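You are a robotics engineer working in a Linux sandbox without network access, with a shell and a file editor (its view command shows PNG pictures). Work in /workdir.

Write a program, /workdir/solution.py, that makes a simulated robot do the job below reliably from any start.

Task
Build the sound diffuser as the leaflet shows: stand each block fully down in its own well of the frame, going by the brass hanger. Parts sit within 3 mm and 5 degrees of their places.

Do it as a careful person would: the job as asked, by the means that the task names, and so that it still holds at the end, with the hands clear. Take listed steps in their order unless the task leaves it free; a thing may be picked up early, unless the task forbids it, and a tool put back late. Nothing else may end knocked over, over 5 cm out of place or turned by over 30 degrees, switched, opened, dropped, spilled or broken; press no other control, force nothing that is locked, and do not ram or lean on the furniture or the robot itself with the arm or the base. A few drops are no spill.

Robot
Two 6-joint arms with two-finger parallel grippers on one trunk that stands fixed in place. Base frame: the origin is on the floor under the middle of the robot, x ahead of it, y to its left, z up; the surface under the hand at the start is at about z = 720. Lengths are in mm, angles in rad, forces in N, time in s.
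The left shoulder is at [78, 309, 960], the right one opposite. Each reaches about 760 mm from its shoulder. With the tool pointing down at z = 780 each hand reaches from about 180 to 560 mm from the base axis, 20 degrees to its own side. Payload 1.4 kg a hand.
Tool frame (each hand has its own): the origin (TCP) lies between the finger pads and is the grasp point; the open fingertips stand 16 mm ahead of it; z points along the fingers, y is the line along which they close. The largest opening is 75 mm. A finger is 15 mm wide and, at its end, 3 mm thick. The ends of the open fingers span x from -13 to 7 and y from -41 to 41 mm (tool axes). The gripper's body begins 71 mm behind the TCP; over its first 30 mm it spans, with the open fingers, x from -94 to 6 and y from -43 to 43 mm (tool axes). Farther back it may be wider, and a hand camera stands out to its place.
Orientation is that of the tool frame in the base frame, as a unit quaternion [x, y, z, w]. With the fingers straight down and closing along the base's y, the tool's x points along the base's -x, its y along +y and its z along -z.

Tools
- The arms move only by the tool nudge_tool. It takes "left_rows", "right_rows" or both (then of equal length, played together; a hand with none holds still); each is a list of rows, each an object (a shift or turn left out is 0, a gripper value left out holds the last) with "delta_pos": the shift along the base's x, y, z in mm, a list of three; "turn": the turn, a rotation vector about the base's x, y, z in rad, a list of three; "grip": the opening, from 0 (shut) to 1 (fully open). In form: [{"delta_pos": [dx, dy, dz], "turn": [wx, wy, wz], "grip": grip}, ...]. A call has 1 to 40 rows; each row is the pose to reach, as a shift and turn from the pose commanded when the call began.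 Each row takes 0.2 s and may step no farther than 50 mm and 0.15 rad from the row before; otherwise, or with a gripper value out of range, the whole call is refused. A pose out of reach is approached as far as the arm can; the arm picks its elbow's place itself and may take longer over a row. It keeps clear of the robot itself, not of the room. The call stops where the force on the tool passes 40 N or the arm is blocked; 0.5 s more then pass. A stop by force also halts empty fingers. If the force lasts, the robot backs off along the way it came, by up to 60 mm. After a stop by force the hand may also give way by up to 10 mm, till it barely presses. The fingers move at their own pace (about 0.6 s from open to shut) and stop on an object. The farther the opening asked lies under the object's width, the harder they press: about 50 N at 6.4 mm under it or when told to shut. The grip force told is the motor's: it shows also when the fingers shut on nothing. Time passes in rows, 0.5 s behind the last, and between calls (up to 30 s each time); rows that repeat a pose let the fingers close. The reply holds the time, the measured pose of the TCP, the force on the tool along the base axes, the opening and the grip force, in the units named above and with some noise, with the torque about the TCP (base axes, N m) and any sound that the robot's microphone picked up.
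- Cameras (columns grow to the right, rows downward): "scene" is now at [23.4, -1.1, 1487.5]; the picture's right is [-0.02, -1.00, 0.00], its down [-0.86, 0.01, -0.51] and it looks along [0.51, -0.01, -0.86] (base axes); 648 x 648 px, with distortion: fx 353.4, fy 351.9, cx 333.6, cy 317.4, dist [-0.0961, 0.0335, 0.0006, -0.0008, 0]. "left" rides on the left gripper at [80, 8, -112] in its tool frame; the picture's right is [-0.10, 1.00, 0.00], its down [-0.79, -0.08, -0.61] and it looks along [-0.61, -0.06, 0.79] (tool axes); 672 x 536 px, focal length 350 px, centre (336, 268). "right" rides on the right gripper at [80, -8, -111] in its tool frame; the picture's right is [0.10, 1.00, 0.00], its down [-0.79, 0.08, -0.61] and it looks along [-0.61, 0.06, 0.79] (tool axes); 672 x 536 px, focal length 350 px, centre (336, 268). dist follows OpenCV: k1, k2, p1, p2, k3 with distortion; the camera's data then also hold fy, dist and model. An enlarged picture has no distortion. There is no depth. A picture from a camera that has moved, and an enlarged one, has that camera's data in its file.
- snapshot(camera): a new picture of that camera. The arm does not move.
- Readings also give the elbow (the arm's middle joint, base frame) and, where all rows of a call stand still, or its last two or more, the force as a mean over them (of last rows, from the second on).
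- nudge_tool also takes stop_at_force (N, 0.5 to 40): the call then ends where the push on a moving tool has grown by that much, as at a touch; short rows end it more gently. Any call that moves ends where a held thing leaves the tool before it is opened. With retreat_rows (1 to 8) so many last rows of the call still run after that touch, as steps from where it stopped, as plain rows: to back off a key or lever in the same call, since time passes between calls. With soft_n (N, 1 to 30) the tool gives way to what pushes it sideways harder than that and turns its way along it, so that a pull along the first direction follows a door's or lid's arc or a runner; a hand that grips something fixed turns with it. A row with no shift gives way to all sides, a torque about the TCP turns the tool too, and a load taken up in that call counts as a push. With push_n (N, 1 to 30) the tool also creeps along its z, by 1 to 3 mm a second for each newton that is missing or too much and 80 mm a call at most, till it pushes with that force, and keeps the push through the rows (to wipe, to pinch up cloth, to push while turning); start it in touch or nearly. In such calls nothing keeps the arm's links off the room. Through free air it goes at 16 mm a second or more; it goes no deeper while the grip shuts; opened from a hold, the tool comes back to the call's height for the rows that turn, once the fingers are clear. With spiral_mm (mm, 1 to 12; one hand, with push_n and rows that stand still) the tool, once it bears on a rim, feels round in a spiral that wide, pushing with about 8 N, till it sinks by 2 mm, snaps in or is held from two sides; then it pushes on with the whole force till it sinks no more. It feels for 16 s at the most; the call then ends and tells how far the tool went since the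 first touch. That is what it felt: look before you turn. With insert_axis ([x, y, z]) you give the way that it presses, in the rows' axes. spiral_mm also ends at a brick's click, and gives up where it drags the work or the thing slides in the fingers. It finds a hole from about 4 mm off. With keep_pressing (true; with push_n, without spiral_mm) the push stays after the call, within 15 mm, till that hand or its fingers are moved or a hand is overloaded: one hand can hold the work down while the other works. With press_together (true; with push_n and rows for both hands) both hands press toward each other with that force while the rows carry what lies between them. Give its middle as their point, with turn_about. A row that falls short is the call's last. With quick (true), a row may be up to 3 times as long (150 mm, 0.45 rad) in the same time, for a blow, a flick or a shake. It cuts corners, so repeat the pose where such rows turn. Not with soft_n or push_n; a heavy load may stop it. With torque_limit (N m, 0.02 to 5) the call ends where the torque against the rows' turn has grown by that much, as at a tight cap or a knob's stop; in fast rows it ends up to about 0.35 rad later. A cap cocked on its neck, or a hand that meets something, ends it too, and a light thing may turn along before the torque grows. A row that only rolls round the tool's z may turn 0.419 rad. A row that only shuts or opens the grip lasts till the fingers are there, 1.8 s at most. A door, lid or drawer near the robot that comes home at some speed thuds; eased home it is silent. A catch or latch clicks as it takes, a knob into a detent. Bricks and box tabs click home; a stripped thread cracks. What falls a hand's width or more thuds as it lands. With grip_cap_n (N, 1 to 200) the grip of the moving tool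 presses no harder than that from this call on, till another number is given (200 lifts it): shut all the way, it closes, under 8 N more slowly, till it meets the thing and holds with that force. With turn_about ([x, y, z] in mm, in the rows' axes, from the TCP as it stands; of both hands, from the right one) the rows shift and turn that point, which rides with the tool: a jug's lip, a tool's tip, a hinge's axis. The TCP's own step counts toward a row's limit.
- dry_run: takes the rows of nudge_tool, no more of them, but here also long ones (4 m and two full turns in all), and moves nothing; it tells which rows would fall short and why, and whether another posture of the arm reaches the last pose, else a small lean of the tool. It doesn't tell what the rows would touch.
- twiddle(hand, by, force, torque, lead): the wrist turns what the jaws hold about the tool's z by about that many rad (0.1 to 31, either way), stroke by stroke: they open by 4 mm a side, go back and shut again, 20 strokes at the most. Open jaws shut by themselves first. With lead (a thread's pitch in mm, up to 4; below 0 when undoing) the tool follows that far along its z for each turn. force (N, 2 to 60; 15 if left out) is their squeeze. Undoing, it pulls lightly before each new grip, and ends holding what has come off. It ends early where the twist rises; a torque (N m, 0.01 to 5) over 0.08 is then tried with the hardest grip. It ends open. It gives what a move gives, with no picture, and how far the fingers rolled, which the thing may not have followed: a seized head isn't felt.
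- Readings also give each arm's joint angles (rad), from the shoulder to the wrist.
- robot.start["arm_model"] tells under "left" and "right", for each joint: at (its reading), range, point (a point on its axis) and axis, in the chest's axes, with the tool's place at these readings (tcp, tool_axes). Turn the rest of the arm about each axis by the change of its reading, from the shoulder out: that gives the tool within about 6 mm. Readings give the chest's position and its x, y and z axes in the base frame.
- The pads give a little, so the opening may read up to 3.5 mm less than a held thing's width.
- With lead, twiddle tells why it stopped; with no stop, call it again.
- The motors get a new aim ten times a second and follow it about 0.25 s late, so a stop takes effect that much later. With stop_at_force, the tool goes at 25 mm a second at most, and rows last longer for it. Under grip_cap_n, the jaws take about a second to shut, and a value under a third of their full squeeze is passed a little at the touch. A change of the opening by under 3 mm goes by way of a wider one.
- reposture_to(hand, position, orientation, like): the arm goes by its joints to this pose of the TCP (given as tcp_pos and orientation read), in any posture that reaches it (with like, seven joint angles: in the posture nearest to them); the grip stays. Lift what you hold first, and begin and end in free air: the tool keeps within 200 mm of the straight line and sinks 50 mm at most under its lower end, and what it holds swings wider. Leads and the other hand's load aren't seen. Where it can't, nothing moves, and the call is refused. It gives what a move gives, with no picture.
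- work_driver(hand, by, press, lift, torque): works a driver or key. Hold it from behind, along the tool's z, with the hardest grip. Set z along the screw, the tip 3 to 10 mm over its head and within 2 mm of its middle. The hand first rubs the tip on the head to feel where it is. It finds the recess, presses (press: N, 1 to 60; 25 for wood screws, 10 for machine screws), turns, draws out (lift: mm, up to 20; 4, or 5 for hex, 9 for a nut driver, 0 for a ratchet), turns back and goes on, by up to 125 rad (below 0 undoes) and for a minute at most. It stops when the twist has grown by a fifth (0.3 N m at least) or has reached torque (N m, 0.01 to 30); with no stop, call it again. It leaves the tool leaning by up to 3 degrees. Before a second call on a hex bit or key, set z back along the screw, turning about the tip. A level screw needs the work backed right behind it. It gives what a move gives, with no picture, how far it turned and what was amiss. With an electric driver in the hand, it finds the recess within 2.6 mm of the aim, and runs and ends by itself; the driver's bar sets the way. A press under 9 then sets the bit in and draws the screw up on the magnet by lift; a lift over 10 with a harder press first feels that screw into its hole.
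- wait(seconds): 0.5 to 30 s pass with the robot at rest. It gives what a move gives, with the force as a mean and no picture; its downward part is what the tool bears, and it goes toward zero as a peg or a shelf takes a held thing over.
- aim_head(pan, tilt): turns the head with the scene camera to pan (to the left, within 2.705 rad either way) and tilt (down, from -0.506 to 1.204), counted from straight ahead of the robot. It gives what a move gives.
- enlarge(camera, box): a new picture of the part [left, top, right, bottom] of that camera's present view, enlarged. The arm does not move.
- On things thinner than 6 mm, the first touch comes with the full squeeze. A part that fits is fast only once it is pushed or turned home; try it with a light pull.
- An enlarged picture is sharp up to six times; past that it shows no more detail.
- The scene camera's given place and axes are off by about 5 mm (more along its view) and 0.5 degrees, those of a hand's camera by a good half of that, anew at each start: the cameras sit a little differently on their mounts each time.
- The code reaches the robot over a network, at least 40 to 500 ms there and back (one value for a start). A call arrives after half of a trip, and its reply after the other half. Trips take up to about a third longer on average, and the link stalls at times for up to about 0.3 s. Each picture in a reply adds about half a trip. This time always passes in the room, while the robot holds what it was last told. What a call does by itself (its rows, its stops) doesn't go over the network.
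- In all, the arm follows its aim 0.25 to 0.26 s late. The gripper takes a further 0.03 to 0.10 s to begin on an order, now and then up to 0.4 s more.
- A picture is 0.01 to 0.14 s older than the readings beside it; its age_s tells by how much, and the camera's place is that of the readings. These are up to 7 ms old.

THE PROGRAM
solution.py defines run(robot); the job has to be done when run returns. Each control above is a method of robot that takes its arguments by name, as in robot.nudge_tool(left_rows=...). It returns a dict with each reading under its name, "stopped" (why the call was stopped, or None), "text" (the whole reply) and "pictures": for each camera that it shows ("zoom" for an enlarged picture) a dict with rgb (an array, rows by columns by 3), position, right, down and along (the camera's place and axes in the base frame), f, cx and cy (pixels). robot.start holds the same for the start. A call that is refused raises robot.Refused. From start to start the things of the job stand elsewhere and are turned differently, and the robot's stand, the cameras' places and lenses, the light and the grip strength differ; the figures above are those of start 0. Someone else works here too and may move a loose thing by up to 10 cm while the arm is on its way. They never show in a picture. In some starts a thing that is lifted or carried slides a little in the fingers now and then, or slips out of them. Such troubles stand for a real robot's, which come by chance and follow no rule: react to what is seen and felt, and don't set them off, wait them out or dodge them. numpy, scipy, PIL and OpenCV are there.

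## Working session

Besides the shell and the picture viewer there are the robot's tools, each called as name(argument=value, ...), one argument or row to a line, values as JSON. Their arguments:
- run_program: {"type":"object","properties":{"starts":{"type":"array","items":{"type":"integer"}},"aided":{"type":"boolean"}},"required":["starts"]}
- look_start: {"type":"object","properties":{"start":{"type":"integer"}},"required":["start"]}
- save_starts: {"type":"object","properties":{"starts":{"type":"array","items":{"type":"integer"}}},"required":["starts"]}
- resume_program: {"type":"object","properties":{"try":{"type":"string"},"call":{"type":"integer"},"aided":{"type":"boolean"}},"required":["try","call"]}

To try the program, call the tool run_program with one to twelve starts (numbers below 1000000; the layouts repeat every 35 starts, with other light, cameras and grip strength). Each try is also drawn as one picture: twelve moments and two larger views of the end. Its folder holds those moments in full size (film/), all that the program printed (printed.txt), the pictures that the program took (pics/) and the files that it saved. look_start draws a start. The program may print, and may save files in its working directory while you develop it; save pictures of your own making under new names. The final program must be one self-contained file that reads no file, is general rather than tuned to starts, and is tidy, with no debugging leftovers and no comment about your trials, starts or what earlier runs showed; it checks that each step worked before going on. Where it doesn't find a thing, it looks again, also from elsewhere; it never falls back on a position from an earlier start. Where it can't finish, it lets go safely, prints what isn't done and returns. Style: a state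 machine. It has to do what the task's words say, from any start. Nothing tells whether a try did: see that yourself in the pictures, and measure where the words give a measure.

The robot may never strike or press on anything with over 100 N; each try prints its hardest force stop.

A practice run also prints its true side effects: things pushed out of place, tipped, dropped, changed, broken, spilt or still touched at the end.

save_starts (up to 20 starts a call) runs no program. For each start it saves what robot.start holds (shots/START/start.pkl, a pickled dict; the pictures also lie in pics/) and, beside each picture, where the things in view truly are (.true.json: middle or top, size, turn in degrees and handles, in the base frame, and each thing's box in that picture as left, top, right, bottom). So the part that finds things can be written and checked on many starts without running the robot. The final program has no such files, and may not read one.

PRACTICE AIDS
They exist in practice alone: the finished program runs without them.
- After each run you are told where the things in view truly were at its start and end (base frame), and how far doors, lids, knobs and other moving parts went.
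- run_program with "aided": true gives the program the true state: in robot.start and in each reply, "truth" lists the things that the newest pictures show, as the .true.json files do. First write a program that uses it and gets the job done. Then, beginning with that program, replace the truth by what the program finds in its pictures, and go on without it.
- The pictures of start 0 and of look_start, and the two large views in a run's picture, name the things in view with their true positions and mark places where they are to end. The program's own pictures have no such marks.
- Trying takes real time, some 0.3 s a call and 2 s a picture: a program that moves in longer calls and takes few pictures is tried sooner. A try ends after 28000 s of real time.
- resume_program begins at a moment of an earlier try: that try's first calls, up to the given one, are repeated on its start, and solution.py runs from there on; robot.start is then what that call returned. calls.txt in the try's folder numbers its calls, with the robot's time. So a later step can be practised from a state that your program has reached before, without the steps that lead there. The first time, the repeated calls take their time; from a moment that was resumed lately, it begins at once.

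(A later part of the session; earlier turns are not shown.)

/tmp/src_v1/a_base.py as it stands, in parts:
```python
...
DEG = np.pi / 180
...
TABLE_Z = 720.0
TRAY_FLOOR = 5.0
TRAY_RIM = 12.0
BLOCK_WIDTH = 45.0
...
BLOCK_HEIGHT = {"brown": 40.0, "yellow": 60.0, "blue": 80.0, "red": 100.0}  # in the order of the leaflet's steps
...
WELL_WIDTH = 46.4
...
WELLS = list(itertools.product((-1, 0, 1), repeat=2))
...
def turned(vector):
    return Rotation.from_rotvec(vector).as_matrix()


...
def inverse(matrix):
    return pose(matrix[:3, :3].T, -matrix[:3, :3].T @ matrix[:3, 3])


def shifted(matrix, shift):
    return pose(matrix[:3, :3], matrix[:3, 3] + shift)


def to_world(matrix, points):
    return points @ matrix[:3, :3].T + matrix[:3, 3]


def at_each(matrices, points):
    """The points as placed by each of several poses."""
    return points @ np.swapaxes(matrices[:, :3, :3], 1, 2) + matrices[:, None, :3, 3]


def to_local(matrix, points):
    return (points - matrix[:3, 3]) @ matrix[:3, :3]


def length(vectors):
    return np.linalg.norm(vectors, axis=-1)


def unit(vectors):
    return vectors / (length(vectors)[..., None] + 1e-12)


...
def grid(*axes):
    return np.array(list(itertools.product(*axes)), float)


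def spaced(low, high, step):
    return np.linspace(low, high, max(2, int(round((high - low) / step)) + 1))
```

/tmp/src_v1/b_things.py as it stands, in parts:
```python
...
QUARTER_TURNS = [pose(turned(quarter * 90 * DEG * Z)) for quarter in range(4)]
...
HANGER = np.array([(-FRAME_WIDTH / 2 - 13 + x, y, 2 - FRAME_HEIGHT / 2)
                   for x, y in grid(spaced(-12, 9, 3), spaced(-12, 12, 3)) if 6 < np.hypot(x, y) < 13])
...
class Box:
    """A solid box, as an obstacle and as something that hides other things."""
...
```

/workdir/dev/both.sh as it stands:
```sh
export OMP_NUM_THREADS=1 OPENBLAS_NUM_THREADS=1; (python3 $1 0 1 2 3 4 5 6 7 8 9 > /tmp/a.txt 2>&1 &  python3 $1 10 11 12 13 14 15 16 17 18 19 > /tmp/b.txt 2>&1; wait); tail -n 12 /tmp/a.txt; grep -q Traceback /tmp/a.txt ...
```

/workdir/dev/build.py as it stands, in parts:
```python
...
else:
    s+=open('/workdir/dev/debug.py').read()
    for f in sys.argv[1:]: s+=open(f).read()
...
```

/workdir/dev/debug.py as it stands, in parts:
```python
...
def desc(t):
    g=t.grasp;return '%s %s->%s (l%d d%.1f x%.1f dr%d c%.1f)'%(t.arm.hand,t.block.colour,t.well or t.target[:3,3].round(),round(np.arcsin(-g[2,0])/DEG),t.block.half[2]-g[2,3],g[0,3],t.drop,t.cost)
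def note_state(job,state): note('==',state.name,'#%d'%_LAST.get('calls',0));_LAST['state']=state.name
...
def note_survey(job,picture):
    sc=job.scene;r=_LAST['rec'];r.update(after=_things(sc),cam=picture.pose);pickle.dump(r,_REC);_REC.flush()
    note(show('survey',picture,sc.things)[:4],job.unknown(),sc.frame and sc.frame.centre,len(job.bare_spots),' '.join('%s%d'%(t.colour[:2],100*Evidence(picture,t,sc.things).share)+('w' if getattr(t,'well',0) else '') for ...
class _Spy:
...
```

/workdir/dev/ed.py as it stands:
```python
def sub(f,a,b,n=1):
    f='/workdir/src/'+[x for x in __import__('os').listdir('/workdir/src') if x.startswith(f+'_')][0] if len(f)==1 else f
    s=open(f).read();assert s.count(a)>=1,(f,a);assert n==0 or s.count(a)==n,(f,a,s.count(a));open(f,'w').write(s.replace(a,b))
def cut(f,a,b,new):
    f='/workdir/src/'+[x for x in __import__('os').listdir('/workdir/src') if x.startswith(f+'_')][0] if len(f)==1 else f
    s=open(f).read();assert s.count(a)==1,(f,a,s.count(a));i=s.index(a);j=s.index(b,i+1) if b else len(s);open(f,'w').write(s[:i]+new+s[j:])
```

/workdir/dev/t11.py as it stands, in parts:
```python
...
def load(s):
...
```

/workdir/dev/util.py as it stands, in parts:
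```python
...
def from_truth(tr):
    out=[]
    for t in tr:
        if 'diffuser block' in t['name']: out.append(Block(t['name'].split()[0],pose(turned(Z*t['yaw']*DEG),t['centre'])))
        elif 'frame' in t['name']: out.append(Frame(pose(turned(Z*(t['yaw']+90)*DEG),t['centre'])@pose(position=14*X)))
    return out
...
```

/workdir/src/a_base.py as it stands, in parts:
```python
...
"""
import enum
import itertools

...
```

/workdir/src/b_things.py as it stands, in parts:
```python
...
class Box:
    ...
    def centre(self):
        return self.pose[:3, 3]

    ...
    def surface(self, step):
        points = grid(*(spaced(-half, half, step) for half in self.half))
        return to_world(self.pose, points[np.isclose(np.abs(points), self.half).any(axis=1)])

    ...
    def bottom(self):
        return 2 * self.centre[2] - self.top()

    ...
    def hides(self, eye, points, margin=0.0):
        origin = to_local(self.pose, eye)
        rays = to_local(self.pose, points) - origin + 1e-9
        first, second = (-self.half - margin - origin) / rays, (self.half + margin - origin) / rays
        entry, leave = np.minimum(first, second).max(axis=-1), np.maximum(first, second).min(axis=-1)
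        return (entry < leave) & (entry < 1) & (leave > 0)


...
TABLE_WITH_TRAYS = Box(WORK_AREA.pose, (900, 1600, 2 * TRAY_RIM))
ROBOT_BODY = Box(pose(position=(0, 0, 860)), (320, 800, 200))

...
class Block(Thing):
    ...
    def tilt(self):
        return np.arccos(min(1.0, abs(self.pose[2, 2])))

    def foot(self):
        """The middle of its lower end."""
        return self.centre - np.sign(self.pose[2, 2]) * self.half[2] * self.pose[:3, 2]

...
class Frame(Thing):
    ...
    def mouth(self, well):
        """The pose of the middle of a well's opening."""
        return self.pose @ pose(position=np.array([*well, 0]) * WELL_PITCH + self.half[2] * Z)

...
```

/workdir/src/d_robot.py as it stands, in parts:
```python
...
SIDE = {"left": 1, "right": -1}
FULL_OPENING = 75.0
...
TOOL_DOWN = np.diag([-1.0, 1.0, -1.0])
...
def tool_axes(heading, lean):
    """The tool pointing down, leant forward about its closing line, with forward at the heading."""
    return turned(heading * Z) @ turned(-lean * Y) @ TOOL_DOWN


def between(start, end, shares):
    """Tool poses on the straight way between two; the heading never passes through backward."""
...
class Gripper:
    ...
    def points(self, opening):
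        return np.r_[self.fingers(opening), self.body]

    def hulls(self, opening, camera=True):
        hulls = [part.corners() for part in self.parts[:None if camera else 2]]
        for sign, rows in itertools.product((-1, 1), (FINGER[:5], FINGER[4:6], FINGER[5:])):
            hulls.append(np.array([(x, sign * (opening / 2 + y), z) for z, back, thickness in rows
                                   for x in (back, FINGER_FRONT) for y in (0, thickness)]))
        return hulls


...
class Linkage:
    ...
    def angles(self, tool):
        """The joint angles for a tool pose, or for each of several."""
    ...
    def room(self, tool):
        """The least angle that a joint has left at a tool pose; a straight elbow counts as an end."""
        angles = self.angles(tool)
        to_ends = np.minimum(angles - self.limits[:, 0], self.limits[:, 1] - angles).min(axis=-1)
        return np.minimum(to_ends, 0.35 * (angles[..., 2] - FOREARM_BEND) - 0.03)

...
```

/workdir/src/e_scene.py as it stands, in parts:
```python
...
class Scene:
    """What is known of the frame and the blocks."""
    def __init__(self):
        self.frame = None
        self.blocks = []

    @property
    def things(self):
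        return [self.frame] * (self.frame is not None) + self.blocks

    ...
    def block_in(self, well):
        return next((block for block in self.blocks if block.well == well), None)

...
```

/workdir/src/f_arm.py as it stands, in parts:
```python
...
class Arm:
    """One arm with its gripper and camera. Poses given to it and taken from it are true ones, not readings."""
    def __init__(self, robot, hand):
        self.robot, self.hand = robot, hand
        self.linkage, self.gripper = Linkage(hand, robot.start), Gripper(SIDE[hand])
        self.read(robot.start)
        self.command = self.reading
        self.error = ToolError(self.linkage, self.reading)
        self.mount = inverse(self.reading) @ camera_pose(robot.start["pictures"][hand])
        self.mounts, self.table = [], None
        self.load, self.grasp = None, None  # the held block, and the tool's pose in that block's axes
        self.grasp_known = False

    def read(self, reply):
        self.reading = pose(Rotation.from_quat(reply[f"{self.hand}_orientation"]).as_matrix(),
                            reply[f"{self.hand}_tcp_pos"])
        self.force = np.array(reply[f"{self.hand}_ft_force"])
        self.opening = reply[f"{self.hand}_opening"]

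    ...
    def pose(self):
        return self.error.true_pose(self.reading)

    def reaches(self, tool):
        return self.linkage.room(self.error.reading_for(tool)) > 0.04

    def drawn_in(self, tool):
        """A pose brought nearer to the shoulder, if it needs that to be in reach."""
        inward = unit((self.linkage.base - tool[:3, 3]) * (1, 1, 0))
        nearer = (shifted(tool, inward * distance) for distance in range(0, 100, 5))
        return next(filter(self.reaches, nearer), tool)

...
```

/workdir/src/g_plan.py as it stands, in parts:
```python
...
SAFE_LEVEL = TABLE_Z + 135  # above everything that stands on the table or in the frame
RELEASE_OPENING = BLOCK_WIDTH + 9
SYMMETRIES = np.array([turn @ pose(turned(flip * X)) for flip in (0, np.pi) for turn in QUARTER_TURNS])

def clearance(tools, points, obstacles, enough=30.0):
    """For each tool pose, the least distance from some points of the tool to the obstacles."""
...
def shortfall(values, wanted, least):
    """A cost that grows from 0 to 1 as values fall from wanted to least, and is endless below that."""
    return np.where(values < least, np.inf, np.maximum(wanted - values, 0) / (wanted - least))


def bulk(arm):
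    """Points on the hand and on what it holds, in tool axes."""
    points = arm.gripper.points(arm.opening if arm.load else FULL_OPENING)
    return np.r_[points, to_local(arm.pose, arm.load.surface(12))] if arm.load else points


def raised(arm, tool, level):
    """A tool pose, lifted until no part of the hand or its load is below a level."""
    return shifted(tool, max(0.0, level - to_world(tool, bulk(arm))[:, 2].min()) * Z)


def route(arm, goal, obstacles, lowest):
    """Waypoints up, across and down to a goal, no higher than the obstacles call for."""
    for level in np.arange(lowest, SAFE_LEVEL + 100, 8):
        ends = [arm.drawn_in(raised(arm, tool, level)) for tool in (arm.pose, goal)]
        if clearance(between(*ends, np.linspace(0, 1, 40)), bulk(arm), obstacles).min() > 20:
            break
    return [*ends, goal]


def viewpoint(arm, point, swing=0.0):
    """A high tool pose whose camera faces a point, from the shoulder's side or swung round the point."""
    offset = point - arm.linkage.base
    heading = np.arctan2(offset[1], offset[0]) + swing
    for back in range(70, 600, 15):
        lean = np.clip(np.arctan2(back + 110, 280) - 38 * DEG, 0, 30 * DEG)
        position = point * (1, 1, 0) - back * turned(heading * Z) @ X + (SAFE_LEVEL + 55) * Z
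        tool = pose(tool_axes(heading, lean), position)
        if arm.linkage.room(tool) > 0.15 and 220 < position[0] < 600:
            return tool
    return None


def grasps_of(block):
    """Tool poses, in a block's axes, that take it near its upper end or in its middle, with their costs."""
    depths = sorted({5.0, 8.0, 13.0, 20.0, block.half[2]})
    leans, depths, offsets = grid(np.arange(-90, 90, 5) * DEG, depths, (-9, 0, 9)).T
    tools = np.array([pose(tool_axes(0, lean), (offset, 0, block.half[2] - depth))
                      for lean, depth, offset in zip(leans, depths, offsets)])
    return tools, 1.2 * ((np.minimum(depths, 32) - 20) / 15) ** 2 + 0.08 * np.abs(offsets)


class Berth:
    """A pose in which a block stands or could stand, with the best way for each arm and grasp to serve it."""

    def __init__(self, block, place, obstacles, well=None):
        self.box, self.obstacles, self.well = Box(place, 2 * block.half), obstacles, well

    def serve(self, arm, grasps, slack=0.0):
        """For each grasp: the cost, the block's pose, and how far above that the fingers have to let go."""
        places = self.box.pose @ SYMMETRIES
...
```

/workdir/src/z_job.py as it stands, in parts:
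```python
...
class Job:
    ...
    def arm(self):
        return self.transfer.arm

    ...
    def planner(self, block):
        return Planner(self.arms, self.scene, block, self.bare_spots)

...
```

```bash
cd /workdir && cp -r src /tmp/src_before_ctx && python3 - <<'E'
exec(open('dev/ed.py').read())
sub('b','ROBOT_BODY = Box(pose(position=(0, 0, 860)), (320, 800, 200))','ROBOT_BODY = Box(pose(position=(0, 0, 950)), (330, 900, 500))')
cut('g','def route(','def grasps_of','''def route(arm, goal, obstacles, lowest):
    """Waypoints up, across and down to a goal, no higher than the obstacles call for."""
    gap = 30 if arm.load else 20
    for level in np.arange(lowest, SAFE_LEVEL + 100, 8):
        ends = [arm.drawn_in(raised(arm, tool, level)) for tool in (arm.pose, goal)]
        if clearance(between(*ends, np.linspace(0, 1, 40)), bulk(arm), [TABLE_WITH_TRAYS, *obstacles]).min() >= gap:
            break
    return [*ends, goal]


def best_view(arm, points, things, swing=0):
    """The high tool pose whose camera sees most of some points, and which of them it sees.

    Among equally good ones it has the points in the middle and its heading swung by so many degrees from outward.
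    """
    options = grid(range(-80, 81, 10), range(-100, 101, 20), (-15, 0, 15, 30), range(250, 650, 40), (55, 130))
    azimuth, turn, lean, radius, height = options.T
    tools = np.tile(np.eye(4), (len(options), 1, 1))
    tools[:, :3, :3] = Rotation.from_euler("ZY", np.c_[azimuth + turn, -lean] * DEG).as_matrix() @ TOOL_DOWN
    tools[:, :2, 3] = arm.linkage.base[:2] + radius[:, None] * np.c_[np.cos(azimuth * DEG), np.sin(azimuth * DEG)]
    tools[:, 2, 3] = SAFE_LEVEL + height
    x, y, _ = at_each(tools, np.concatenate(arm.gripper.hulls(FULL_OPENING))).T
    usable = (arm.linkage.room(tools) > 0.15) & ((200 < x) & (x < 630) & (np.abs(y - 150 * arm.linkage.side) < 450)).all(0)
    tools, costs = tools[usable], (np.abs(turn - swing) / 1000 + np.abs(lean - 15) / 1000 + height / 2000)[usable]
    cameras = tools @ arm.mount
    right, down, depth = np.moveaxis((points - cameras[:, None, :3, 3]) @ cameras[:, :3, :3], -1, 0)
    off_middle = np.maximum(np.abs(right) / 0.8, np.abs(down + 0.33 * depth) / 0.33) / np.maximum(depth, 1)
    seen = (off_middle < 1) & (depth < 550)
    for thing in things:
        seen &= ~thing.hides(cameras[:, None, :3, 3], points, 2)
    best = ((seen * (1 - 0.2 * off_middle ** 2)).mean(axis=1) * (1 - costs)).argmax()
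    return tools[best], seen[best]


''')
E
cat > dev/t12.py <<'E'
__name__='x'
exec(open('/workdir/dev/t11.py').read())
def V(t):
    e=Rotation.from_matrix(t[:3,:3]@TOOL_DOWN).as_euler('ZYX')/DEG
    return '%s h%d l%d'%(t[:3,3].round().astype(int),round(e[0]),round(-e[1]))
for s in [int(a) for a in sys.argv[1:]]:
    arms,sc=load(s);out=[];t0=time.time()
    if not sc.frame: continue
    far=max((to_world(sc.frame.pose@q,HANGER) for q in QUARTER_TURNS),key=lambda p:p[:,0].mean())
    for a in arms:
        t,seen=best_view(a,far,sc.things);out.append('%s %.2f'%(V(t),seen.mean()))
    t,seen=best_view(arms[1],np.array([sc.frame.mouth(w)[:3,3]+5*Z for w in WELLS]),sc.things,-20);out.append('%s %.2f'%(V(t),seen.mean()))
    t,seen=best_view(arms[0],np.array([sc.frame.mouth(w)[:3,3]+5*Z for w in WELLS]),sc.things,-20);out.append('%s %.2f'%(V(t),seen.mean()))
    print(s,sc.frame.centre[:2].round(),'%.1fs'%(time.time()-t0),' | '.join(out))
E
bash dev/both.sh dev/t12.py
```

```text
0 [ 512. -127.] 0.7s [483 146 910] h-100 l30 0.49 | [ 503 -222  910] h110 l0 0.58 | [ 445 -160  910] h0 l15 1.00 | [435 -15 910] h-60 l30 1.00
1 [535. -98.] 0.6s [503 222 910] h-90 l30 1.00 | [ 483 -146  910] h120 l-15 0.36 | [415 -95 910] h10 l30 1.00 | [435 -15 910] h-60 l30 1.00
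2 [ 514. -143.] 0.6s [520 132 985] h-60 l30 0.36 | [ 503 -222  910] h110 l0 0.58 | [ 445 -160  910] h0 l15 1.00 | [435 -15 910] h-60 l30 1.00
3 [596. -63.] 0.6s [483 146 910] h-100 l15 0.22 | [ 503 -222  910] h110 l-15 0.07 | [450 -75 910] h10 l30 1.00 | [519  35 910] h-50 l30 1.00
4 [582. -36.] 0.6s [503 222 910] h-110 l0 0.27 | [ 503 -222  910] h110 l0 0.07 | [450 -75 910] h10 l30 1.00 | [484  55 910] h-50 l30 1.00
5 [535. -84.] 0.7s [483 146 910] h-120 l0 0.36 | [ 503 -222  910] h110 l0 0.58 | [415 -95 910] h10 l30 1.00 | [484  55 910] h-50 l30 1.00
6 [496. -65.] 0.6s [483 146 910] h-120 l0 0.49 | [ 503 -222  910] h110 l0 1.00 | [ 380 -115  910] h10 l30 1.00 | [435 -15 910] h-60 l15 1.00
7 [ 545. -112.] 0.6s [483 146 910] h-100 l15 0.49 | [ 503 -222  910] h110 l0 0.36 | [ 483 -146  910] h0 l15 1.00 | [435 -15 910] h-60 l30 1.00
8 [ 541. -108.] 0.6s [483 146 910] h-120 l0 0.47 | [ 503 -222  910] h110 l0 0.49 | [ 483 -146  910] h0 l15 1.00 | [436 -15 910] h-60 l30 1.00
9 [551. -53.] 0.6s [483 146 910] h-120 l0 0.31 | [ 503 -222  910] h110 l0 0.49 | [484 -55 910] h10 l15 1.00 | [484  55 910] h-50 l30 1.00
10 [ 510. -116.] 0.7s [483 146 910] h-120 l0 0.42 | [ 503 -222  910] h110 l0 0.71 | [ 380 -115  910] h10 l30 1.00 | [435 -15 910] h-60 l30 1.00
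11 [508. -66.] 0.6s [483 146 910] h-120 l0 0.49 | [ 503 -222  910] h110 l0 0.84 | [ 380 -115  910] h10 l30 1.00 | [435 -15 910] h-60 l15 1.00
12 [ 512. -124.] 0.6s [483 146 910] h-100 l15 0.36 | [ 503 -222  910] h110 l0 0.71 | [ 380 -115  910] h10 l30 1.00 | [435 -15 910] h-60 l30 1.00
13 [ 557. -120.] 0.7s [483 146 910] h-100 l15 0.36 | [ 503 -222  910] h110 l0 0.36 | [ 483 -146  910] h0 l15 1.00 | [466 -41 910] h-60 l30 1.00
14 [ 532. -133.] 0.6s [483 146 910] h-120 l0 0.49 | [ 503 -222  910] h110 l0 0.49 | [ 408 -173  910] h0 l30 1.00 | [435 -15 910] h-60 l30 1.00
15 [ 526. -165.] 0.6s [521 132 985] h-60 l30 0.07 | [ 503 -222  910] h110 l0 0.58 | [ 408 -174  910] h0 l30 1.00 | [466 -41 910] h-60 l30 1.00
16 [573. -89.] 0.6s [285 -90 910] h-140 l30 0.00 | [ 503 -222  910] h110 l0 0.36 | [484 -55 910] h10 l15 1.00 | [519  35 910] h-50 l30 1.00
17 [ 591. -111.] 0.7s [285 -90 910] h-140 l30 0.00 | [ 510 -300  910] h100 l0 0.22 | [ 520 -132  910] h0 l15 1.00 | [519  35 910] h-50 l30 1.00
18 [602. -35.] 0.6s [503 222 910] h-110 l0 0.22 | [ 282 -486  910] h-120 l30 0.00 | [484 -55 910] h10 l30 1.00 | [484  55 910] h-50 l30 1.00
19 [ 536. -119.] 0.6s [483 146 910] h-120 l0 0.58 | [ 503 -222  910] h110 l0 0.49 | [ 380 -115  910] h10 l30 1.00 | [435 -15 910] h-60 l30 1.00
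```

```bash
cd /workdir && python3 - <<'E'
import json,glob
for s in range(20):
    f=glob.glob(f'shots/{s}/pics/*scene.true.json')[0]
    th=json.load(open(f))['things']
    if s==0: print([t['name'] for t in th]); print([t for t in th if 'leaf' in t['name']])
    print(s,[(t['name'][:9],[round(v) for v in t['centre']],t.get('yaw'),t.get('tilt')) for t in th if 'block' not in t['name'] and 'lead' not in t['name'] and 'cable' not in t['name']])
E
```

```text
['diffuser frame', 'red diffuser block', 'yellow diffuser block', 'blue diffuser block', 'brown diffuser block', 'blue diffuser block', 'yellow diffuser block', 'yellow diffuser block', 'red diffuser block', 'brown diffuser block', 'orange t-shirt', 'square block tray']
[]
0 [('diffuser ', [498, -127, 738], -89.0, 0), ('orange t-', [648, 372, 755], None, None)]
1 [('diffuser ', [521, -101, 738], -77.0, 0), ('orange t-', [648, 372, 755], None, None)]
2 [('diffuser ', [500, -143, 738], -89.0, 0), ('orange t-', [648, 322, 755], None, None)]
3 [('diffuser ', [594, -49, 738], -173.0, 0), ('orange t-', [698, 422, 755], None, None), ('white pat', [766, -334, 732], -90.0, 90)]
4 [('diffuser ', [568, -37, 738], -86.0, 0), ('orange t-', [698, 422, 755], None, None)]
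5 [('diffuser ', [521, -83, 738], -93.0, 0), ('orange t-', [648, 372, 755], None, None)]
6 [('diffuser ', [482, -63, 738], -98.0, 0), ('orange t-', [648, 422, 755], None, None)]
7 [('diffuser ', [531, -113, 738], -85.0, 0), ('orange t-', [648, 372, 755], None, None)]
8 [('diffuser ', [541, -94, 738], -178.0, 0), ('orange t-', [648, 372, 755], None, None)]
9 [('diffuser ', [537, -53, 738], -90.0, 0), ('orange t-', [648, 422, 755], None, None)]
10 [('diffuser ', [511, -102, 738], 175.0, 0), ('orange t-', [648, 372, 755], None, None)]
11 [('diffuser ', [494, -65, 738], -96.0, 0), ('orange t-', [648, 422, 755], None, None)]
12 [('diffuser ', [498, -123, 738], -93.0, 0), ('orange t-', [648, 372, 755], None, None)]
13 [('diffuser ', [543, -121, 738], -86.0, 0)]
14 [('diffuser ', [518, -133, 738], -89.0, 0)]
15 [('diffuser ', [512, -164, 738], -94.0, 0), ('orange t-', [648, 322, 755], None, None)]
16 [('diffuser ', [559, -89, 738], -91.0, 0)]
17 [('diffuser ', [605, -111, 738], 90.0, 0), ('orange t-', [698, 372, 755], None, None)]
18 [('diffuser ', [588, -35, 738], -89.0, 0), ('orange t-', [698, 422, 755], None, None)]
19 [('diffuser ', [522, -119, 738], -88.0, 0)]
```

View /workdir/runs/011_start3/film.png

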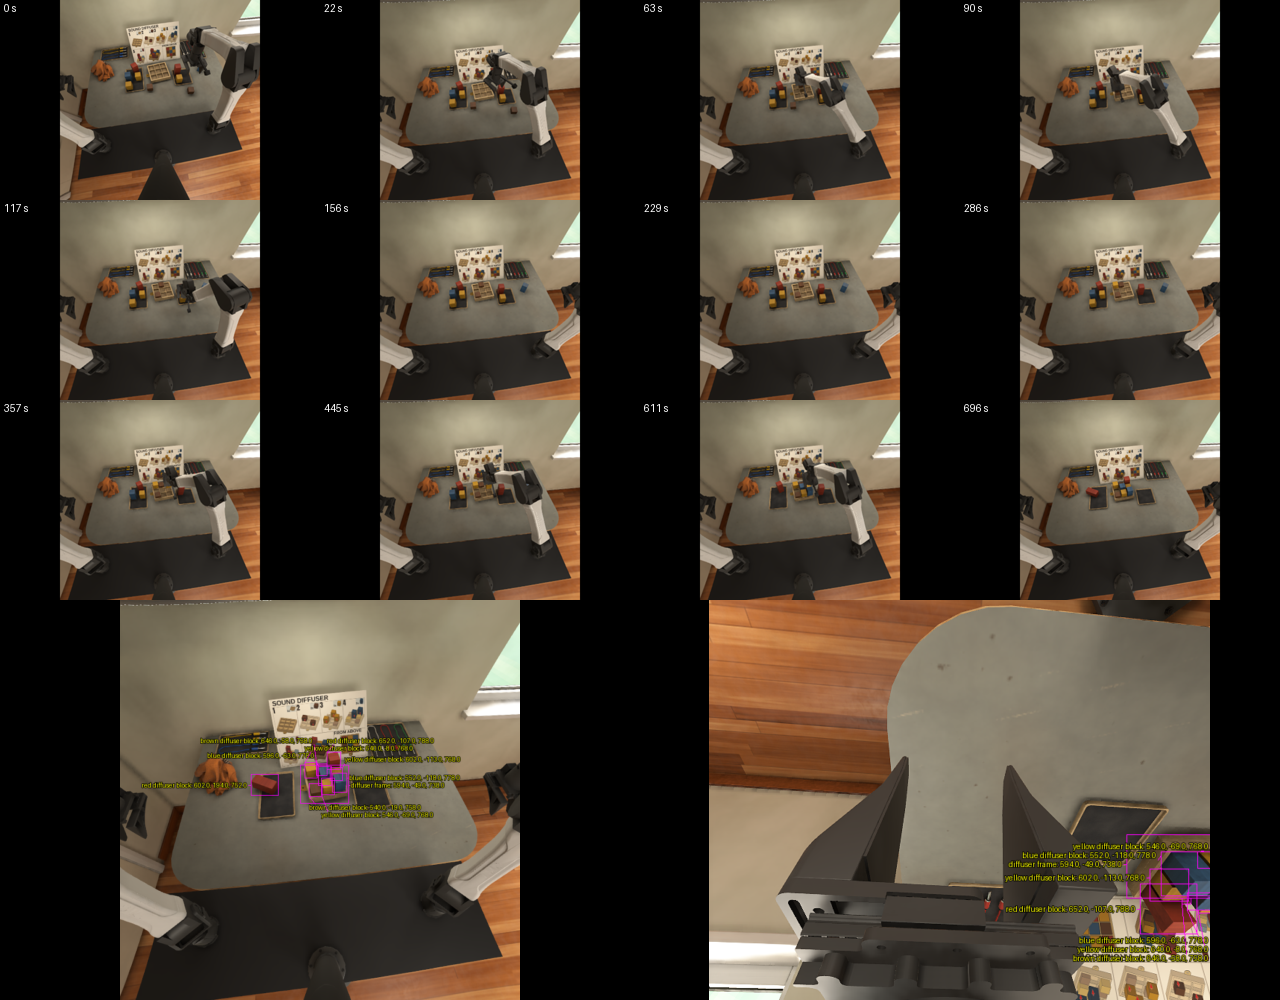

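```bash
cd /workdir && python3 - <<'E'
exec(open('dev/ed.py').read())
sub('g','(x < 630)','(x < 690)')
sub('g','range(250, 650, 40), (55, 130))','range(250, 650, 25), (55, 130))')
E
bash dev/both.sh dev/t12.py
```

```text
0 [ 512. -127.] 1.1s [506 137 910] h-100 l30 0.58 | [ 506 -138  910] h120 l-15 0.71 | [ 363 -125  910] h10 l30 1.00 | [443 -21 910] h-60 l30 1.00
1 [535. -98.] 0.9s [552 213 910] h-70 l30 1.00 | [ 506 -137  910] h120 l-15 0.49 | [ 406 -100  910] h10 l30 1.00 | [424  -5 910] h-60 l30 1.00
2 [ 514. -143.] 1.0s [506 138 985] h-80 l30 0.49 | [ 506 -138  910] h120 l-15 0.71 | [ 436 -163  910] h0 l15 1.00 | [443 -21 910] h-60 l30 1.00
3 [596. -63.] 0.9s [506 138 910] h-100 l15 0.36 | [ 528 -217  910] h110 l-15 0.18 | [471 -62 910] h10 l30 1.00 | [515  38 910] h-50 l30 1.00
4 [582. -36.] 1.2s [528 218 910] h-90 l15 0.36 | [ 506 -138  910] h120 l-15 0.22 | [450 -75 910] h10 l30 1.00 | [493  50 910] h-50 l30 1.00
5 [535. -84.] 1.2s [506 138 910] h-100 l15 0.36 | [ 528 -217  910] h90 l15 0.58 | [ 406 -100  910] h10 l30 1.00 | [493  50 910] h-50 l30 1.00
6 [496. -65.] 1.3s [506 137 910] h-100 l15 0.49 | [ 528 -218  910] h90 l15 1.00 | [428 -88 910] h10 l15 1.00 | [450  75 910] h-50 l30 1.00
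7 [ 545. -112.] 1.3s [506 137 910] h-100 l30 0.58 | [ 506 -138  910] h120 l-15 0.49 | [ 483 -146  910] h0 l15 1.00 | [443 -21 910] h-60 l30 1.00
8 [ 541. -108.] 1.0s [507 138 910] h-100 l30 0.49 | [ 528 -218  910] h110 l-15 0.58 | [ 407 -100  910] h10 l30 1.00 | [443 -21 910] h-60 l30 1.00
9 [551. -53.] 1.0s [506 137 910] h-120 l-15 0.47 | [ 503 -222  910] h110 l0 0.49 | [428 -88 910] h10 l30 1.00 | [471  62 910] h-50 l30 1.00
10 [ 510. -116.] 1.1s [471  63 910] h-130 l-15 0.49 | [ 528 -217  910] h110 l-15 0.84 | [ 363 -125  910] h10 l30 1.00 | [424  -5 910] h-60 l30 1.00
11 [508. -66.] 0.9s [506 138 910] h-100 l15 0.49 | [ 528 -217  910] h90 l15 0.84 | [ 385 -112  910] h10 l30 1.00 | [450  75 910] h-50 l30 1.00
12 [ 512. -124.] 0.9s [506 138 910] h-100 l30 0.49 | [ 528 -217  910] h110 l-15 0.84 | [ 363 -125  910] h10 l30 1.00 | [443 -21 910] h-60 l30 1.00
13 [ 557. -120.] 0.9s [506 138 910] h-100 l30 0.49 | [ 506 -138  910] h120 l-15 0.49 | [ 483 -146  910] h0 l15 1.00 | [443 -21 910] h-60 l30 1.00
14 [ 532. -133.] 1.0s [506 138 910] h-100 l30 0.49 | [ 506 -137  910] h120 l-15 0.58 | [ 459 -155  910] h0 l15 1.00 | [443 -21 910] h-60 l30 1.00
15 [ 526. -165.] 1.0s [506 137 985] h-80 l30 0.22 | [ 528 -218  910] h110 l-15 0.71 | [ 459 -155  910] h0 l15 1.00 | [462 -38 910] h-60 l30 1.00
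16 [573. -89.] 0.9s [506 137 910] h-100 l15 0.22 | [ 528 -218  910] h110 l-15 0.49 | [428 -88 910] h10 l30 1.00 | [515  37 910] h-50 l30 1.00
17 [ 591. -111.] 1.0s [506 138 910] h-100 l15 0.07 | [ 528 -218  910] h110 l-15 0.36 | [ 459 -155  910] h0 l30 1.00 | [536  25 910] h-50 l30 1.00
18 [602. -35.] 1.0s [503 222 910] h-110 l0 0.22 | [ 506 -137  910] h120 l-15 0.22 | [471 -62 910] h10 l30 1.00 | [493  50 910] h-50 l30 1.00
19 [ 536. -119.] 1.1s [483 146 910] h-120 l0 0.58 | [ 506 -137  910] h120 l-15 0.58 | [ 385 -112  910] h10 l30 1.00 | [443 -21 910] h-60 l30 1.00
```

```bash
cd /workdir && python3 - <<'E'
exec(open('dev/ed.py').read())
sub('f','''        self.grasp_known = False

    def read(''','''        self.grasp_known = False
        self.setbacks = []  # tool poses at which a step came to nothing

    def read(''')
sub('f','''    def drawn_in(self, tool):''','''    def setbacks_at(self, tools):
        """How many steps came to nothing at about a tool pose, or at each of several."""
        return sum((np.abs(tools - setback) < (0.3, 0.3, 0.3, 20)).all(axis=(-2, -1)) for setback in self.setbacks)

    def drawn_in(self, tool):''')
cut('g','class Berth:',None,'''def strain(arm, tools, slack):
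    """The cost of each tool pose for the arm's joints, and of the setbacks that it has had there."""
    above = tools + np.outer(np.r_[Z, 0], (0, 0, 0, 70))
    room = np.minimum(arm.linkage.room(tools), arm.linkage.room(above))
    return (2 * shortfall(room, 0.24, 0.1 - 0.02 * slack) ** 2 + 0.15 * arm.linkage.angles(tools)[..., 5] ** 2
            + 1.5 * arm.setbacks_at(tools))


class Berth:
    """A pose in which a block stands or could stand. With slack, the hand may come so much nearer to things."""

    def __init__(self, block, place, obstacles, well=None, slack=0.0):
        self.box, self.obstacles, self.well, self.slack = Box(place, 2 * block.half), obstacles, well, slack

    def serve(self, arm, grasps):
        """For each grasp: the cost of serving the berth with it in the best way, and the block's pose for that."""
        places = self.box.pose @ SYMMETRIES
        tools = places[:, None] @ grasps
        leans = np.arcsin(np.clip(-tools[..., 2, 0], -1, 1)) / DEG
        costs = strain(arm, tools, self.slack) + ((leans - 12) / 36) ** 2
        if self.well:
            costs += (np.maximum(leans - 42, 0) / 10) ** 2
        costs[(tools[..., 2, 2] > -0.2) | (np.abs(tools[..., 2, 1]) > 0.72)] = np.inf
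        usable = np.isfinite(costs)
        costs[usable] += self.crowding(arm.gripper, tools[usable], RELEASE_OPENING if self.well else BLOCK_WIDTH)[0]
        return costs.min(axis=0), places[costs.argmin(axis=0)]

    def crowding(self, gripper, tools, opening):
        """The cost of what is near the hand at each tool pose, and how far above it the fingers have to let go."""
        fingers = gripper.fingers(opening)
        gaps, drops = clearance(tools, fingers, self.obstacles), np.zeros(len(tools))
        if self.well:
            tools = tools.copy()
            for _ in range(6):
                tight = gaps < 1.5
                drops[tight] += 2
                tools[tight, 2, 3] += 2
                gaps[tight] = clearance(tools[tight], fingers, self.obstacles, 2.0)
            costs = 0.6 * shortfall(-drops, 0, -8 - self.slack)
        else:
            lowest = at_each(tools, fingers)[..., 2].min(axis=1)
            costs = 3 * shortfall(gaps, 18, 4.5 - self.slack) ** 2
            costs += shortfall(lowest, TABLE_Z + TRAY_RIM + 4, min(self.box.bottom(), TABLE_Z + TRAY_FLOOR) + 3)
        floor = at_each(tools, gripper.body)[..., 2].min(axis=1) - TABLE_Z - TRAY_RIM + 4
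        body_gaps = np.minimum(clearance(tools, gripper.body, [ROBOT_BODY, *self.obstacles]), floor)
        return costs + 2 * shortfall(body_gaps, 22, 6 - self.slack) ** 2, drops

    def is_free(self):
        """Whether the block can come down into this place."""
        column = np.array([shifted(self.box.pose, height * Z) for height in (0, 40, 80)])
        loose = [thing for thing in self.obstacles if isinstance(thing, Block) and thing.well in (None, self.well)]
        return clearance(column, to_local(self.box.pose, self.box.surface(10)), loose).min() > 3


@dataclasses.dataclass
class Transfer:
    """An arm takes a block from one pose to another. grasp is the tool's pose in the block's axes.

    With a push, the shut fingers start at grasp and shove the block by that shift.
    """

    arm: Arm
    block: Block
    grasp: np.ndarray
    source: np.ndarray
    target: np.ndarray
    cost: float
    well: tuple = None
    push: np.ndarray = None


def cheapest(transfers):
    return min(filter(None, transfers), key=lambda transfer: transfer.cost, default=None)


def followed_by(first, second):
    """The first of two transfers at the cost of both, if both can be made."""
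    return first and second and dataclasses.replace(first, cost=first.cost + second.cost + EXTRA_TRANSFER)


class Planner:
    """Finds transfers for one block, as if the ignored thing were gone."""

    def __init__(self, arms, scene, block, ignored=None, slack=0.0):
        self.arms, self.scene, self.block, self.slack = arms, scene, block, slack
        self.obstacles = [thing for thing in scene.things if thing not in (block, ignored)]
        self.grasps, self.grasp_costs = grasps_of(block)
        self.source, self.served = self.berth(block.pose), {}

    def berth(self, place, well=None):
        return Berth(self.block, place, self.obstacles, well, self.slack)

    def serve(self, berth, arm):
        if (berth, arm) not in self.served:
            self.served[berth, arm] = berth.serve(arm, self.grasps)
        return self.served[berth, arm]

    def least_cost(self, berth):
        return min(self.serve(berth, arm)[0].min() for arm in self.arms)

    def link(self, source, target):
        """The best transfer between two berths, if there is one."""
        holder = next((arm for arm in self.arms if arm.load is self.block), None)
        if holder and source is self.source:
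            (cost,), (place,) = target.serve(holder, holder.grasp[None])
            usable = np.isfinite(cost) and holder.reaches(place @ holder.grasp)
            return Transfer(holder, self.block, holder.grasp, None, place, cost, target.well) if usable else None
        found = []
        for arm in self.arms:
            take_costs, sources = self.serve(source, arm)
            if np.isinf(take_costs).all():
                continue
            put_costs, targets = self.serve(target, arm)
            costs = take_costs + put_costs + self.grasp_costs
            for k in np.argsort(costs)[:min(30, np.isfinite(costs).sum())]:
                grasp, places = self.grasps[k], (sources[k], targets[k])
                if all(arm.reaches(shifted(place @ grasp, lift * Z)) for place in places for lift in (0, 50)):
                    found.append(Transfer(arm, self.block, grasp, *places, costs[k], target.well))
                    break
        return cheapest(found)

    def spots(self, near, count):
        """Some roomy places on the bare table, well apart and as near to a point as may be."""
        spots = self.scene.bare_spots
        room = np.min([thing.distance(spots + 20 * Z) for thing in self.obstacles], axis=0)
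        costs = length((spots - near)[:, :2]) + 150 * shortfall(room, 110, 58)
        for _ in range(count):
            if np.isinf(costs).all():
                return
            spot = spots[costs.argmin()]
            costs[length(spots - spot) < 70] = np.inf
            yield spot

    def resting(self, spot, rotation):
        return self.berth(pose(rotation, spot + np.abs(rotation[2]) @ self.block.half * Z))

    def standing(self, near, count):
        return [self.resting(spot, turned(yaw * DEG * Z)) for spot in self.spots(near, count) for yaw in (0, 45)]

    def by_way_of(self, berth, onward):
        """The transfer to a berth from which one of the onward berths can be served, at the cost of both."""
        first = self.link(self.source, berth)
        return first and followed_by(first, cheapest(self.link(berth, target) for target in onward))

    def to_place(self, place):
        return self.link(self.source, self.berth(place)) if self.berth(place).is_free() else None

    def to_well(self, well):
        """Takes the block into a well or, if that is too hard, to a place on the table from which it is easier."""
        seat = self.berth(self.scene.frame.seat(well, self.block.colour), well)
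        if not seat.is_free():
            return None
        direct = self.link(self.source, seat)
        if self.block.held or direct and direct.cost < 2 + EXTRA_TRANSFER:
            return direct
        if np.isinf(self.least_cost(self.source) + self.least_cost(seat)):
            return None
        relays = [self.by_way_of(berth, [seat]) for berth in self.standing(BETWEEN_ARMS, 3)]
        stood_up = self.stand_up()
        return cheapest([direct, *relays, stood_up and dataclasses.replace(stood_up, cost=stood_up.cost + EASY)])

    def stand_up(self):
        """Stands a lying block on the table, or else lays it where an arm can do so."""
        if self.block.tilt() < 30 * DEG:
            return None
        moves = []
        for arm in self.arms:
            for spot in self.spots(arm.linkage.base + (250, -130 * arm.linkage.side, 0), 2):
                offset = spot - arm.linkage.base
                outward = turned(np.arctan2(offset[1], offset[0]) * Z)
                # A squat block may be let go on its edge: it settles on its end.
                leans = (0, 20 * DEG) if self.block.half[2] < self.block.half[0] else (0,)
                berths = [self.resting(spot, outward @ turned(lean * Y)) for lean in leans]
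                moves += [self.link(self.source, berth) for berth in berths]
                moves.append(self.by_way_of(self.resting(spot, outward @ turned(90 * DEG * Y)), berths))
        return cheapest(moves)

    def aside(self):
        """Takes the block to a place where it is in nobody's way."""
        berths = [berth for arm in self.arms
                  for berth in self.standing(arm.linkage.base + (270, -130 * arm.linkage.side, 0), 2)
                  if self.block.held or length(berth.box.centre - self.block.centre) > 60]
        return cheapest(self.link(self.source, berth) for berth in berths) or self.stand_up()

    def shove(self):
        """Pushes a block that no hand can take, so that it turns or comes away from what is near it."""
        block, moves = self.block, []
        first, second = np.argsort(np.abs(block.pose[2, :3]))[:2]
        inertia = (block.half[first] ** 2 + block.half[second] ** 2) / 3
        skin = to_local(block.pose, block.surface(10))
        least_gap = min(clearance(block.pose[None], skin, self.obstacles)[0] - 1, 3)
        for (across, along), sign, end, distance in itertools.product(
                ((first, second), (second, first)), (-1, 1), (-1, 0, 1), (25, 50)):
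            inward, offset = sign * block.pose[:3, across], end * (block.half[along] - 10) * block.pose[:3, along]
            direction, share = unit(inward * (1, 1, 0)), distance / (offset @ offset + inertia)
            place = pose(turned(0.8 * share * np.cross(offset, direction) * Z) @ block.pose[:3, :3],
                         block.centre + share * inertia * direction)
            if clearance(place[None], skin, self.obstacles)[0] < least_gap:
                continue
            arm, tool, cost = self.pusher(block.centre + offset - block.half[across] * inward, direction, distance)
            if np.isfinite(cost):
                cost += min(self.least_cost(self.berth(place)), 4 * EASY + length(place[:3, 3] - BETWEEN_ARMS) / 5)
                moves.append(Transfer(arm, block, inverse(block.pose) @ tool, block.pose, place, cost + distance / 50,
                                      push=(RUN_UP + distance) * direction))
        return cheapest(moves)

    def pusher(self, point, direction, distance):
        """The best arm and tool pose from which shut fingertips push a point of the block, and the cost."""
        options = grid(range(-120, 121, 15), range(-15, 61, 15)) * DEG
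        tools = np.array([pose(tool_axes(*option), point - RUN_UP * direction) for option in options])
        tools = tools @ pose(position=-8 * Z)
        found = []
        for arm in self.arms:
            hand, costs = arm.gripper.points(0), np.abs(options[:, 1])
            for lift in (0, 20, 40):
                lifted = pose(position=lift * Z) @ tools
                costs += shortfall(clearance(lifted, hand, [self.block, *self.obstacles]), RUN_UP - 5, 6) / 3
            for gone in (0, RUN_UP, RUN_UP + distance):
                pushing = pose(position=gone * direction) @ tools
                costs += (strain(arm, pushing, 0) + self.source.crowding(arm.gripper, pushing, 0)[0]) / 3
            found.append((arm, tools[costs.argmin()], costs.min()))
        return min(found, key=lambda entry: entry[2])


def next_transfer(arms, scene, wells, due, movable):
    """The transfer that does most for getting one of the due blocks into one of the wells, the first if it can be."""
    on_frame = [block for block in due if scene.frame.distance(block.foot()) < 5 or block.bottom() > TABLE_Z + 25]

    def filling(ignored=None, slack=0.0):
        planners = [Planner(arms, scene, block, ignored, slack) for block in on_frame or due if block is not ignored]
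        return next(filter(None, (cheapest(planner.to_well(well) for planner in planners) for well in wells)), None)

    best = filling()
    if best and best.cost < EASY:
        return best
    needed = [*(on_frame or due), *(Box(scene.frame.mouth(well), (WELL_WIDTH, WELL_WIDTH, 200)) for well in wells)]
    gaps = {block: min(box.distance(block.surface(10)).min() for box in needed if box is not block) for block in movable}
    near = sorted((block for block in movable if gaps[block] < 45), key=gaps.get)
    for block in near:
        eased = filling(ignored=block)
        if eased and (not best or eased.cost + EXTRA_TRANSFER < best.cost):
            best = cheapest([best, followed_by(Planner(arms, scene, block).aside(), eased)])
    return (best or filling(slack=MOST_SLACK)
            or cheapest(planner.shove() for planner in (Planner(arms, scene, block) for block in on_frame or due)
                        if not planner.block.well and not planner.aside())
            or next(filter(None, (Planner(arms, scene, block, slack=MOST_SLACK).aside() for block in near + due)), None))
''')
sub('g','''RELEASE_OPENING = BLOCK_WIDTH + 9
''','''BETWEEN_ARMS = np.array([350.0, 0.0, TABLE_Z])
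RELEASE_OPENING = BLOCK_WIDTH + 9
RUN_UP = 18.0  # how far from a block the fingertips start a push
MOST_SLACK = 2.0
EXTRA_TRANSFER = 2.5  # the cost of handling a block once more
EASY = 6.0  # a transfer that costs less is made without looking for a way to ease it
''')
sub('a','import enum\n','import dataclasses\nimport enum\n')
sub('e','''        self.blocks = []

    @property
    def things''','''        self.blocks = []
        self.bare_spots = None

    @property
    def things''')
sub('dev/debug.py','''(l%d d%.1f x%.1f dr%d c%.1f)'%(''','''(l%d d%.1f x%.1f dr%s c%.1f)'%(''')
sub('dev/debug.py','t.drop,',"0 if t.push is None else t.push.round(),")
sub('dev/debug.py','job.bare_spots','sc.bare_spots')
E
cat > dev/t11.py <<'E'
exec(open('/workdir/dev/util.py').read())
import json
class R: pass
def load(s):
    r=R();r.start=pickle.load(open(f'/workdir/shots/{s}/start.pkl','rb'))
    if s in S: tr=pickle.load(open(f'/workdir/runs/005_start{s}/log.pkl','rb'))['truth']
    else:
        tr={}
        for f in glob.glob(f'/workdir/shots/{s}/pics/*.true.json'):
            for t in json.load(open(f))['things']: tr[t['name'],tuple(t['centre'])]=t
        tr=list(tr.values())
    th=from_truth(tr);sc=Scene();sc.frame=next((t for t in th if t.colour=='wood'),None);sc.blocks=[t for t in th if t.colour!='wood'];sc.bare_spots=bare
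    return [Arm(r,h) for h in SIDE],sc
PLAN={(-1, -1): 'brown', (-1, 0): 'red', (-1, 1): 'yellow', (0, -1): 'yellow', (0, 0): 'blue', (0, 1): 'brown', (1, -1): 'blue', (1, 0): 'yellow', (1, 1): 'red'}
bare=grid(spaced(290,390,10),spaced(-450,450,10),[TABLE_Z])
def desc(t):
    g=t.grasp;return '%s%s%s(l%d d%d x%d c%.1f)'%(t.block.colour[:2],t.arm.hand[0].upper(),'' if t.well else '>' if t.push is None else 'PUSH',round(np.arcsin(-g[2,0])/DEG),t.block.half[2]-g[2,3],g[0,3],t.cost)
def play(arms,sc,n=25):
    out=[]
    for it in range(n):
        wells=sorted((w for w in WELLS if not sc.block_in(w) or sc.block_in(w).colour!=PLAN[w]),key=lambda w:(BLOCK_HEIGHT[PLAN[w]],-sc.frame.mouth(w)[0,3]))
        if not wells:break
        col=PLAN[wells[0]];mov=[b for b in sc.blocks if not b.well or b.well in wells]
        t=next_transfer(arms,sc,[w for w in wells if PLAN[w]==col],[b for b in mov if b.colour==col],mov)
        if not t: out.append(col+' FAIL');break
        out.append(desc(t));t.block.pose=t.target;t.block.well=t.well
    return ' '.join(out)
if MAIN if 'MAIN' in dir() else True:
  for s in [int(a) for a in sys.argv[1:]]:
    arms,sc=load(s);t0=time.time()
    if not sc.frame or len(sc.blocks)<9: print(s,'incomplete');continue
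    out=play(arms,sc)
    print(s,'%.0fs'%(time.time()-t0),out,flush=True)
E
sed -i "s/^__name__='x'/MAIN=False/" dev/t12.py
time bash dev/both.sh dev/t11.py
```

```text
0 7s brL(l40 d8 x0 c2.5) brR(l40 d8 x0 c2.8) yeR(l25 d20 x0 c0.3) yeR(l40 d20 x0 c1.3) yeL(l30 d20 x0 c0.8) blR(l20 d8 x0 c1.9) blL>(l15 d20 x0 c3.9) blR(l15 d8 x0 c1.4) reR(l30 d20 x0 c0.5) reL(l45 d20 x0 c2.4)
1 4s brR(l20 d8 x0 c1.5) brR(l25 d8 x0 c1.6) yeR(l30 d20 x0 c0.5) yeR(l20 d20 x0 c0.1) yeL(l35 d20 x0 c1.1) blR(l30 d8 x0 c2.2) blL(l50 d8 x0 c4.4) reR(l35 d20 x0 c0.8) reL(l45 d8 x0 c3.1)
2 7s brR(l15 d8 x0 c1.4) brR(l5 d8 x0 c1.3) yeR(l20 d20 x0 c0.2) yeR(l25 d20 x0 c0.3) yeR(l30 d20 x0 c0.5) blR(l20 d8 x0 c1.7) blL>(l20 d20 x0 c4.0) blR(l15 d8 x0 c1.4) reR(l30 d20 x0 c0.5) reR(l45 d20 x0 c1.8)
3 12s brR(l45 d8 x0 c3.0) brR(l30 d8 x0 c1.9) yeR(l50 d8 x0 c4.4) yeL>(l20 d20 x0 c3.2) yeR(l30 d20 x0 c0.6) yeL(l50 d13 x0 c3.9) blR(l35 d8 x0 c2.4) blL>(l25 d20 x0 c4.5) blR(l25 d8 x0 c1.6) reR(l45 d20 x0 c1.9) reL(l50 d8 x0 c4.5)
4 7s brL(l40 d8 x0 c2.4) brR(l20 d8 x0 c1.5) yeR(l45 d20 x0 c2.0) yeR(l40 d20 x0 c1.7) yeL(l30 d20 x0 c1.7) blR(l45 d8 x0 c3.1) blL(l50 d8 x0 c4.4) reL(l50 d20 x0 c3.4) reR(l30 d20 x0 c0.5)
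5 8s brR(l25 d8 x0 c1.8) brR(l30 d8 x-9 c2.5) yeR(l30 d20 x0 c0.7) yeR(l35 d13 x0 c2.0) yeL(l25 d20 x0 c0.4) blR(l30 d8 x0 c2.6) blL(l45 d8 x0 c3.6) reR(l40 d20 x0 c1.4) reL(l40 d20 x0 c1.3)
6 5s brL(l25 d8 x0 c1.6) brR(l5 d8 x0 c1.2) yeR(l25 d20 x0 c0.4) yeR(l25 d20 x0 c0.6) yeL(l25 d13 x0 c1.2) blR(l20 d8 x0 c1.6) blL(l35 d8 x0 c2.3) reR(l35 d20 x0 c1.1) reL(l30 d20 x0 c0.6)
7 8s brR(l25 d8 x0 c1.7) brR(l30 d5 x-9 c4.2) yeR(l30 d20 x0 c0.9) yeR(l35 d13 x0 c2.0) yeL(l35 d20 x0 c1.1) blR(l30 d5 x0 c2.2) blL>(l20 d20 x0 c4.2) blR(l20 d8 x0 c1.6) reR(l35 d20 x0 c1.1) reL(l50 d20 x0 c3.7)
8 8s brR(l30 d8 x0 c1.9) brR(l15 d8 x0 c1.4) yeR(l35 d8 x0 c2.4) yeR(l40 d20 x0 c1.5) yeR(l40 d8 x0 c2.8) blR(l20 d8 x0 c1.6) blL>(l20 d20 x0 c4.0) blR(l5 d8 x0 c1.4) reR(l30 d20 x0 c0.6) reL(l45 d8 x0 c3.4)
9 5s brL(l35 d8 x0 c2.1) brR(l40 d5 x0 c4.2) yeR(l40 d20 x0 c1.4) yeR(l45 d20 x0 c2.5) yeL(l25 d20 x0 c0.3) blR(l35 d8 x0 c2.7) blL(l45 d8 x0 c3.2) reR(l45 d20 x0 c2.2) reL(l35 d20 x0 c1.1)
10 7s brR(l25 d8 x0 c1.6) brR(l10 d8 x0 c1.4) yeR(l40 d20 x0 c1.7) yeR(l25 d20 x0 c0.3) yeR(l35 d13 x0 c2.2) blR(l15 d8 x0 c1.5) blL>(l15 d20 x0 c3.8) blR(l5 d8 x0 c1.3) reR(l20 d20 x0 c0.2) reL(l40 d8 x0 c2.7)
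11 6s brR(l25 d8 x0 c1.7) brR(l35 d8 x0 c2.2) yeR(l30 d20 x0 c0.6) yeR(l35 d20 x0 c0.9) yeL(l20 d20 x0 c0.4) blR(l25 d8 x0 c1.7) blL(l40 d8 x0 c2.5) reR(l40 d20 x0 c1.3) reL(l30 d20 x0 c0.6)
12 8s brR(l20 d8 x0 c1.5) brR(l20 d8 x0 c1.6) yeR(l25 d20 x0 c0.5) yeR(l35 d20 x0 c1.0) yeL(l30 d13 x0 c1.4) blR(l25 d8 x0 c1.8) blL>(l20 d20 x0 c4.0) blR(l15 d8 x0 c1.4) reR(l30 d20 x0 c0.6) reL(l45 d20 x0 c1.9)
13 8s brR(l25 d8 x0 c1.7) brR(l5 d8 x0 c2.0) yeR(l35 d20 x0 c0.9) yeR(l20 d20 x0 c0.1) yeR(l40 d20 x0 c1.3) blR(l35 d5 x0 c2.7) blL>(l10 d20 x0 c4.1) blR(l25 d8 x0 c1.6) reR(l40 d20 x0 c1.2) reL>(l35 d20 x0 c3.4) reR(l15 d20 x0 c0.0)
14 10s brR(l20 d8 x0 c1.4) brR(l5 d8 x0 c1.2) yeR(l30 d20 x0 c0.5) yeR(l50 d20 x0 c3.2) blL>(l25 d13 x0 c4.9) yeL(l35 d13 x0 c2.0) blR(l25 d8 x0 c1.7) blR(l20 d8 x0 c1.5) reR(l35 d20 x0 c0.8) reL(l50 d20 x0 c3.7)
15 5s brR(l15 d8 x0 c1.4) brR(l5 d8 x0 c1.3) yeR(l25 d20 x0 c0.3) yeR(l25 d20 x0 c0.4) yeR(l40 d20 x0 c1.3) blR(l20 d8 x0 c1.8) blR(l45 d8 x0 c4.0) reR(l30 d20 x0 c0.5) reR(l50 d20 x0 c3.4)
16 incomplete
17 3s brR(l45 d8 x0 c3.0) brR(l25 d8 x0 c1.7) yeR(l35 d20 x0 c1.1) yeR(l35 d20 x0 c0.9) yeR(l35 d20 x0 c1.0) blR(l30 d8 x0 c2.4) blL(l45 d8 x0 c3.2) reR(l45 d20 x0 c1.8) reR(l50 d20 x0 c3.7)
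18 17s brL(l40 d8 x0 c2.9) brR(l30 d5 x-9 c4.2) yeR(l50 d20 x0 c3.4) yeR(l35 d20 x0 c0.9) yeL(l35 d13 x0 c1.6) reR>(l10 d20 x0 c6.0) blR(l45 d8 x0 c3.5) blL(l50 d8 x0 c4.9) reL(l50 d20 x-9 c4.9) reL(l45 d20 x0 c1.8)
19 9s brR(l20 d8 x0 c1.5) brR(l30 d5 x0 c2.1) yeR(l30 d20 x0 c0.6) yeR(l30 d20 x0 c0.7) yeL(l30 d20 x9 c4.3) blR(l25 d5 x0 c2.2) blL>(l35 d20 x0 c4.8) blR(l20 d8 x0 c1.5) reR(l35 d20 x0 c0.9) reL(l50 d20 x0 c3.2)
real	1m13.655s
user	2m9.146s
sys	0m6.896s
```

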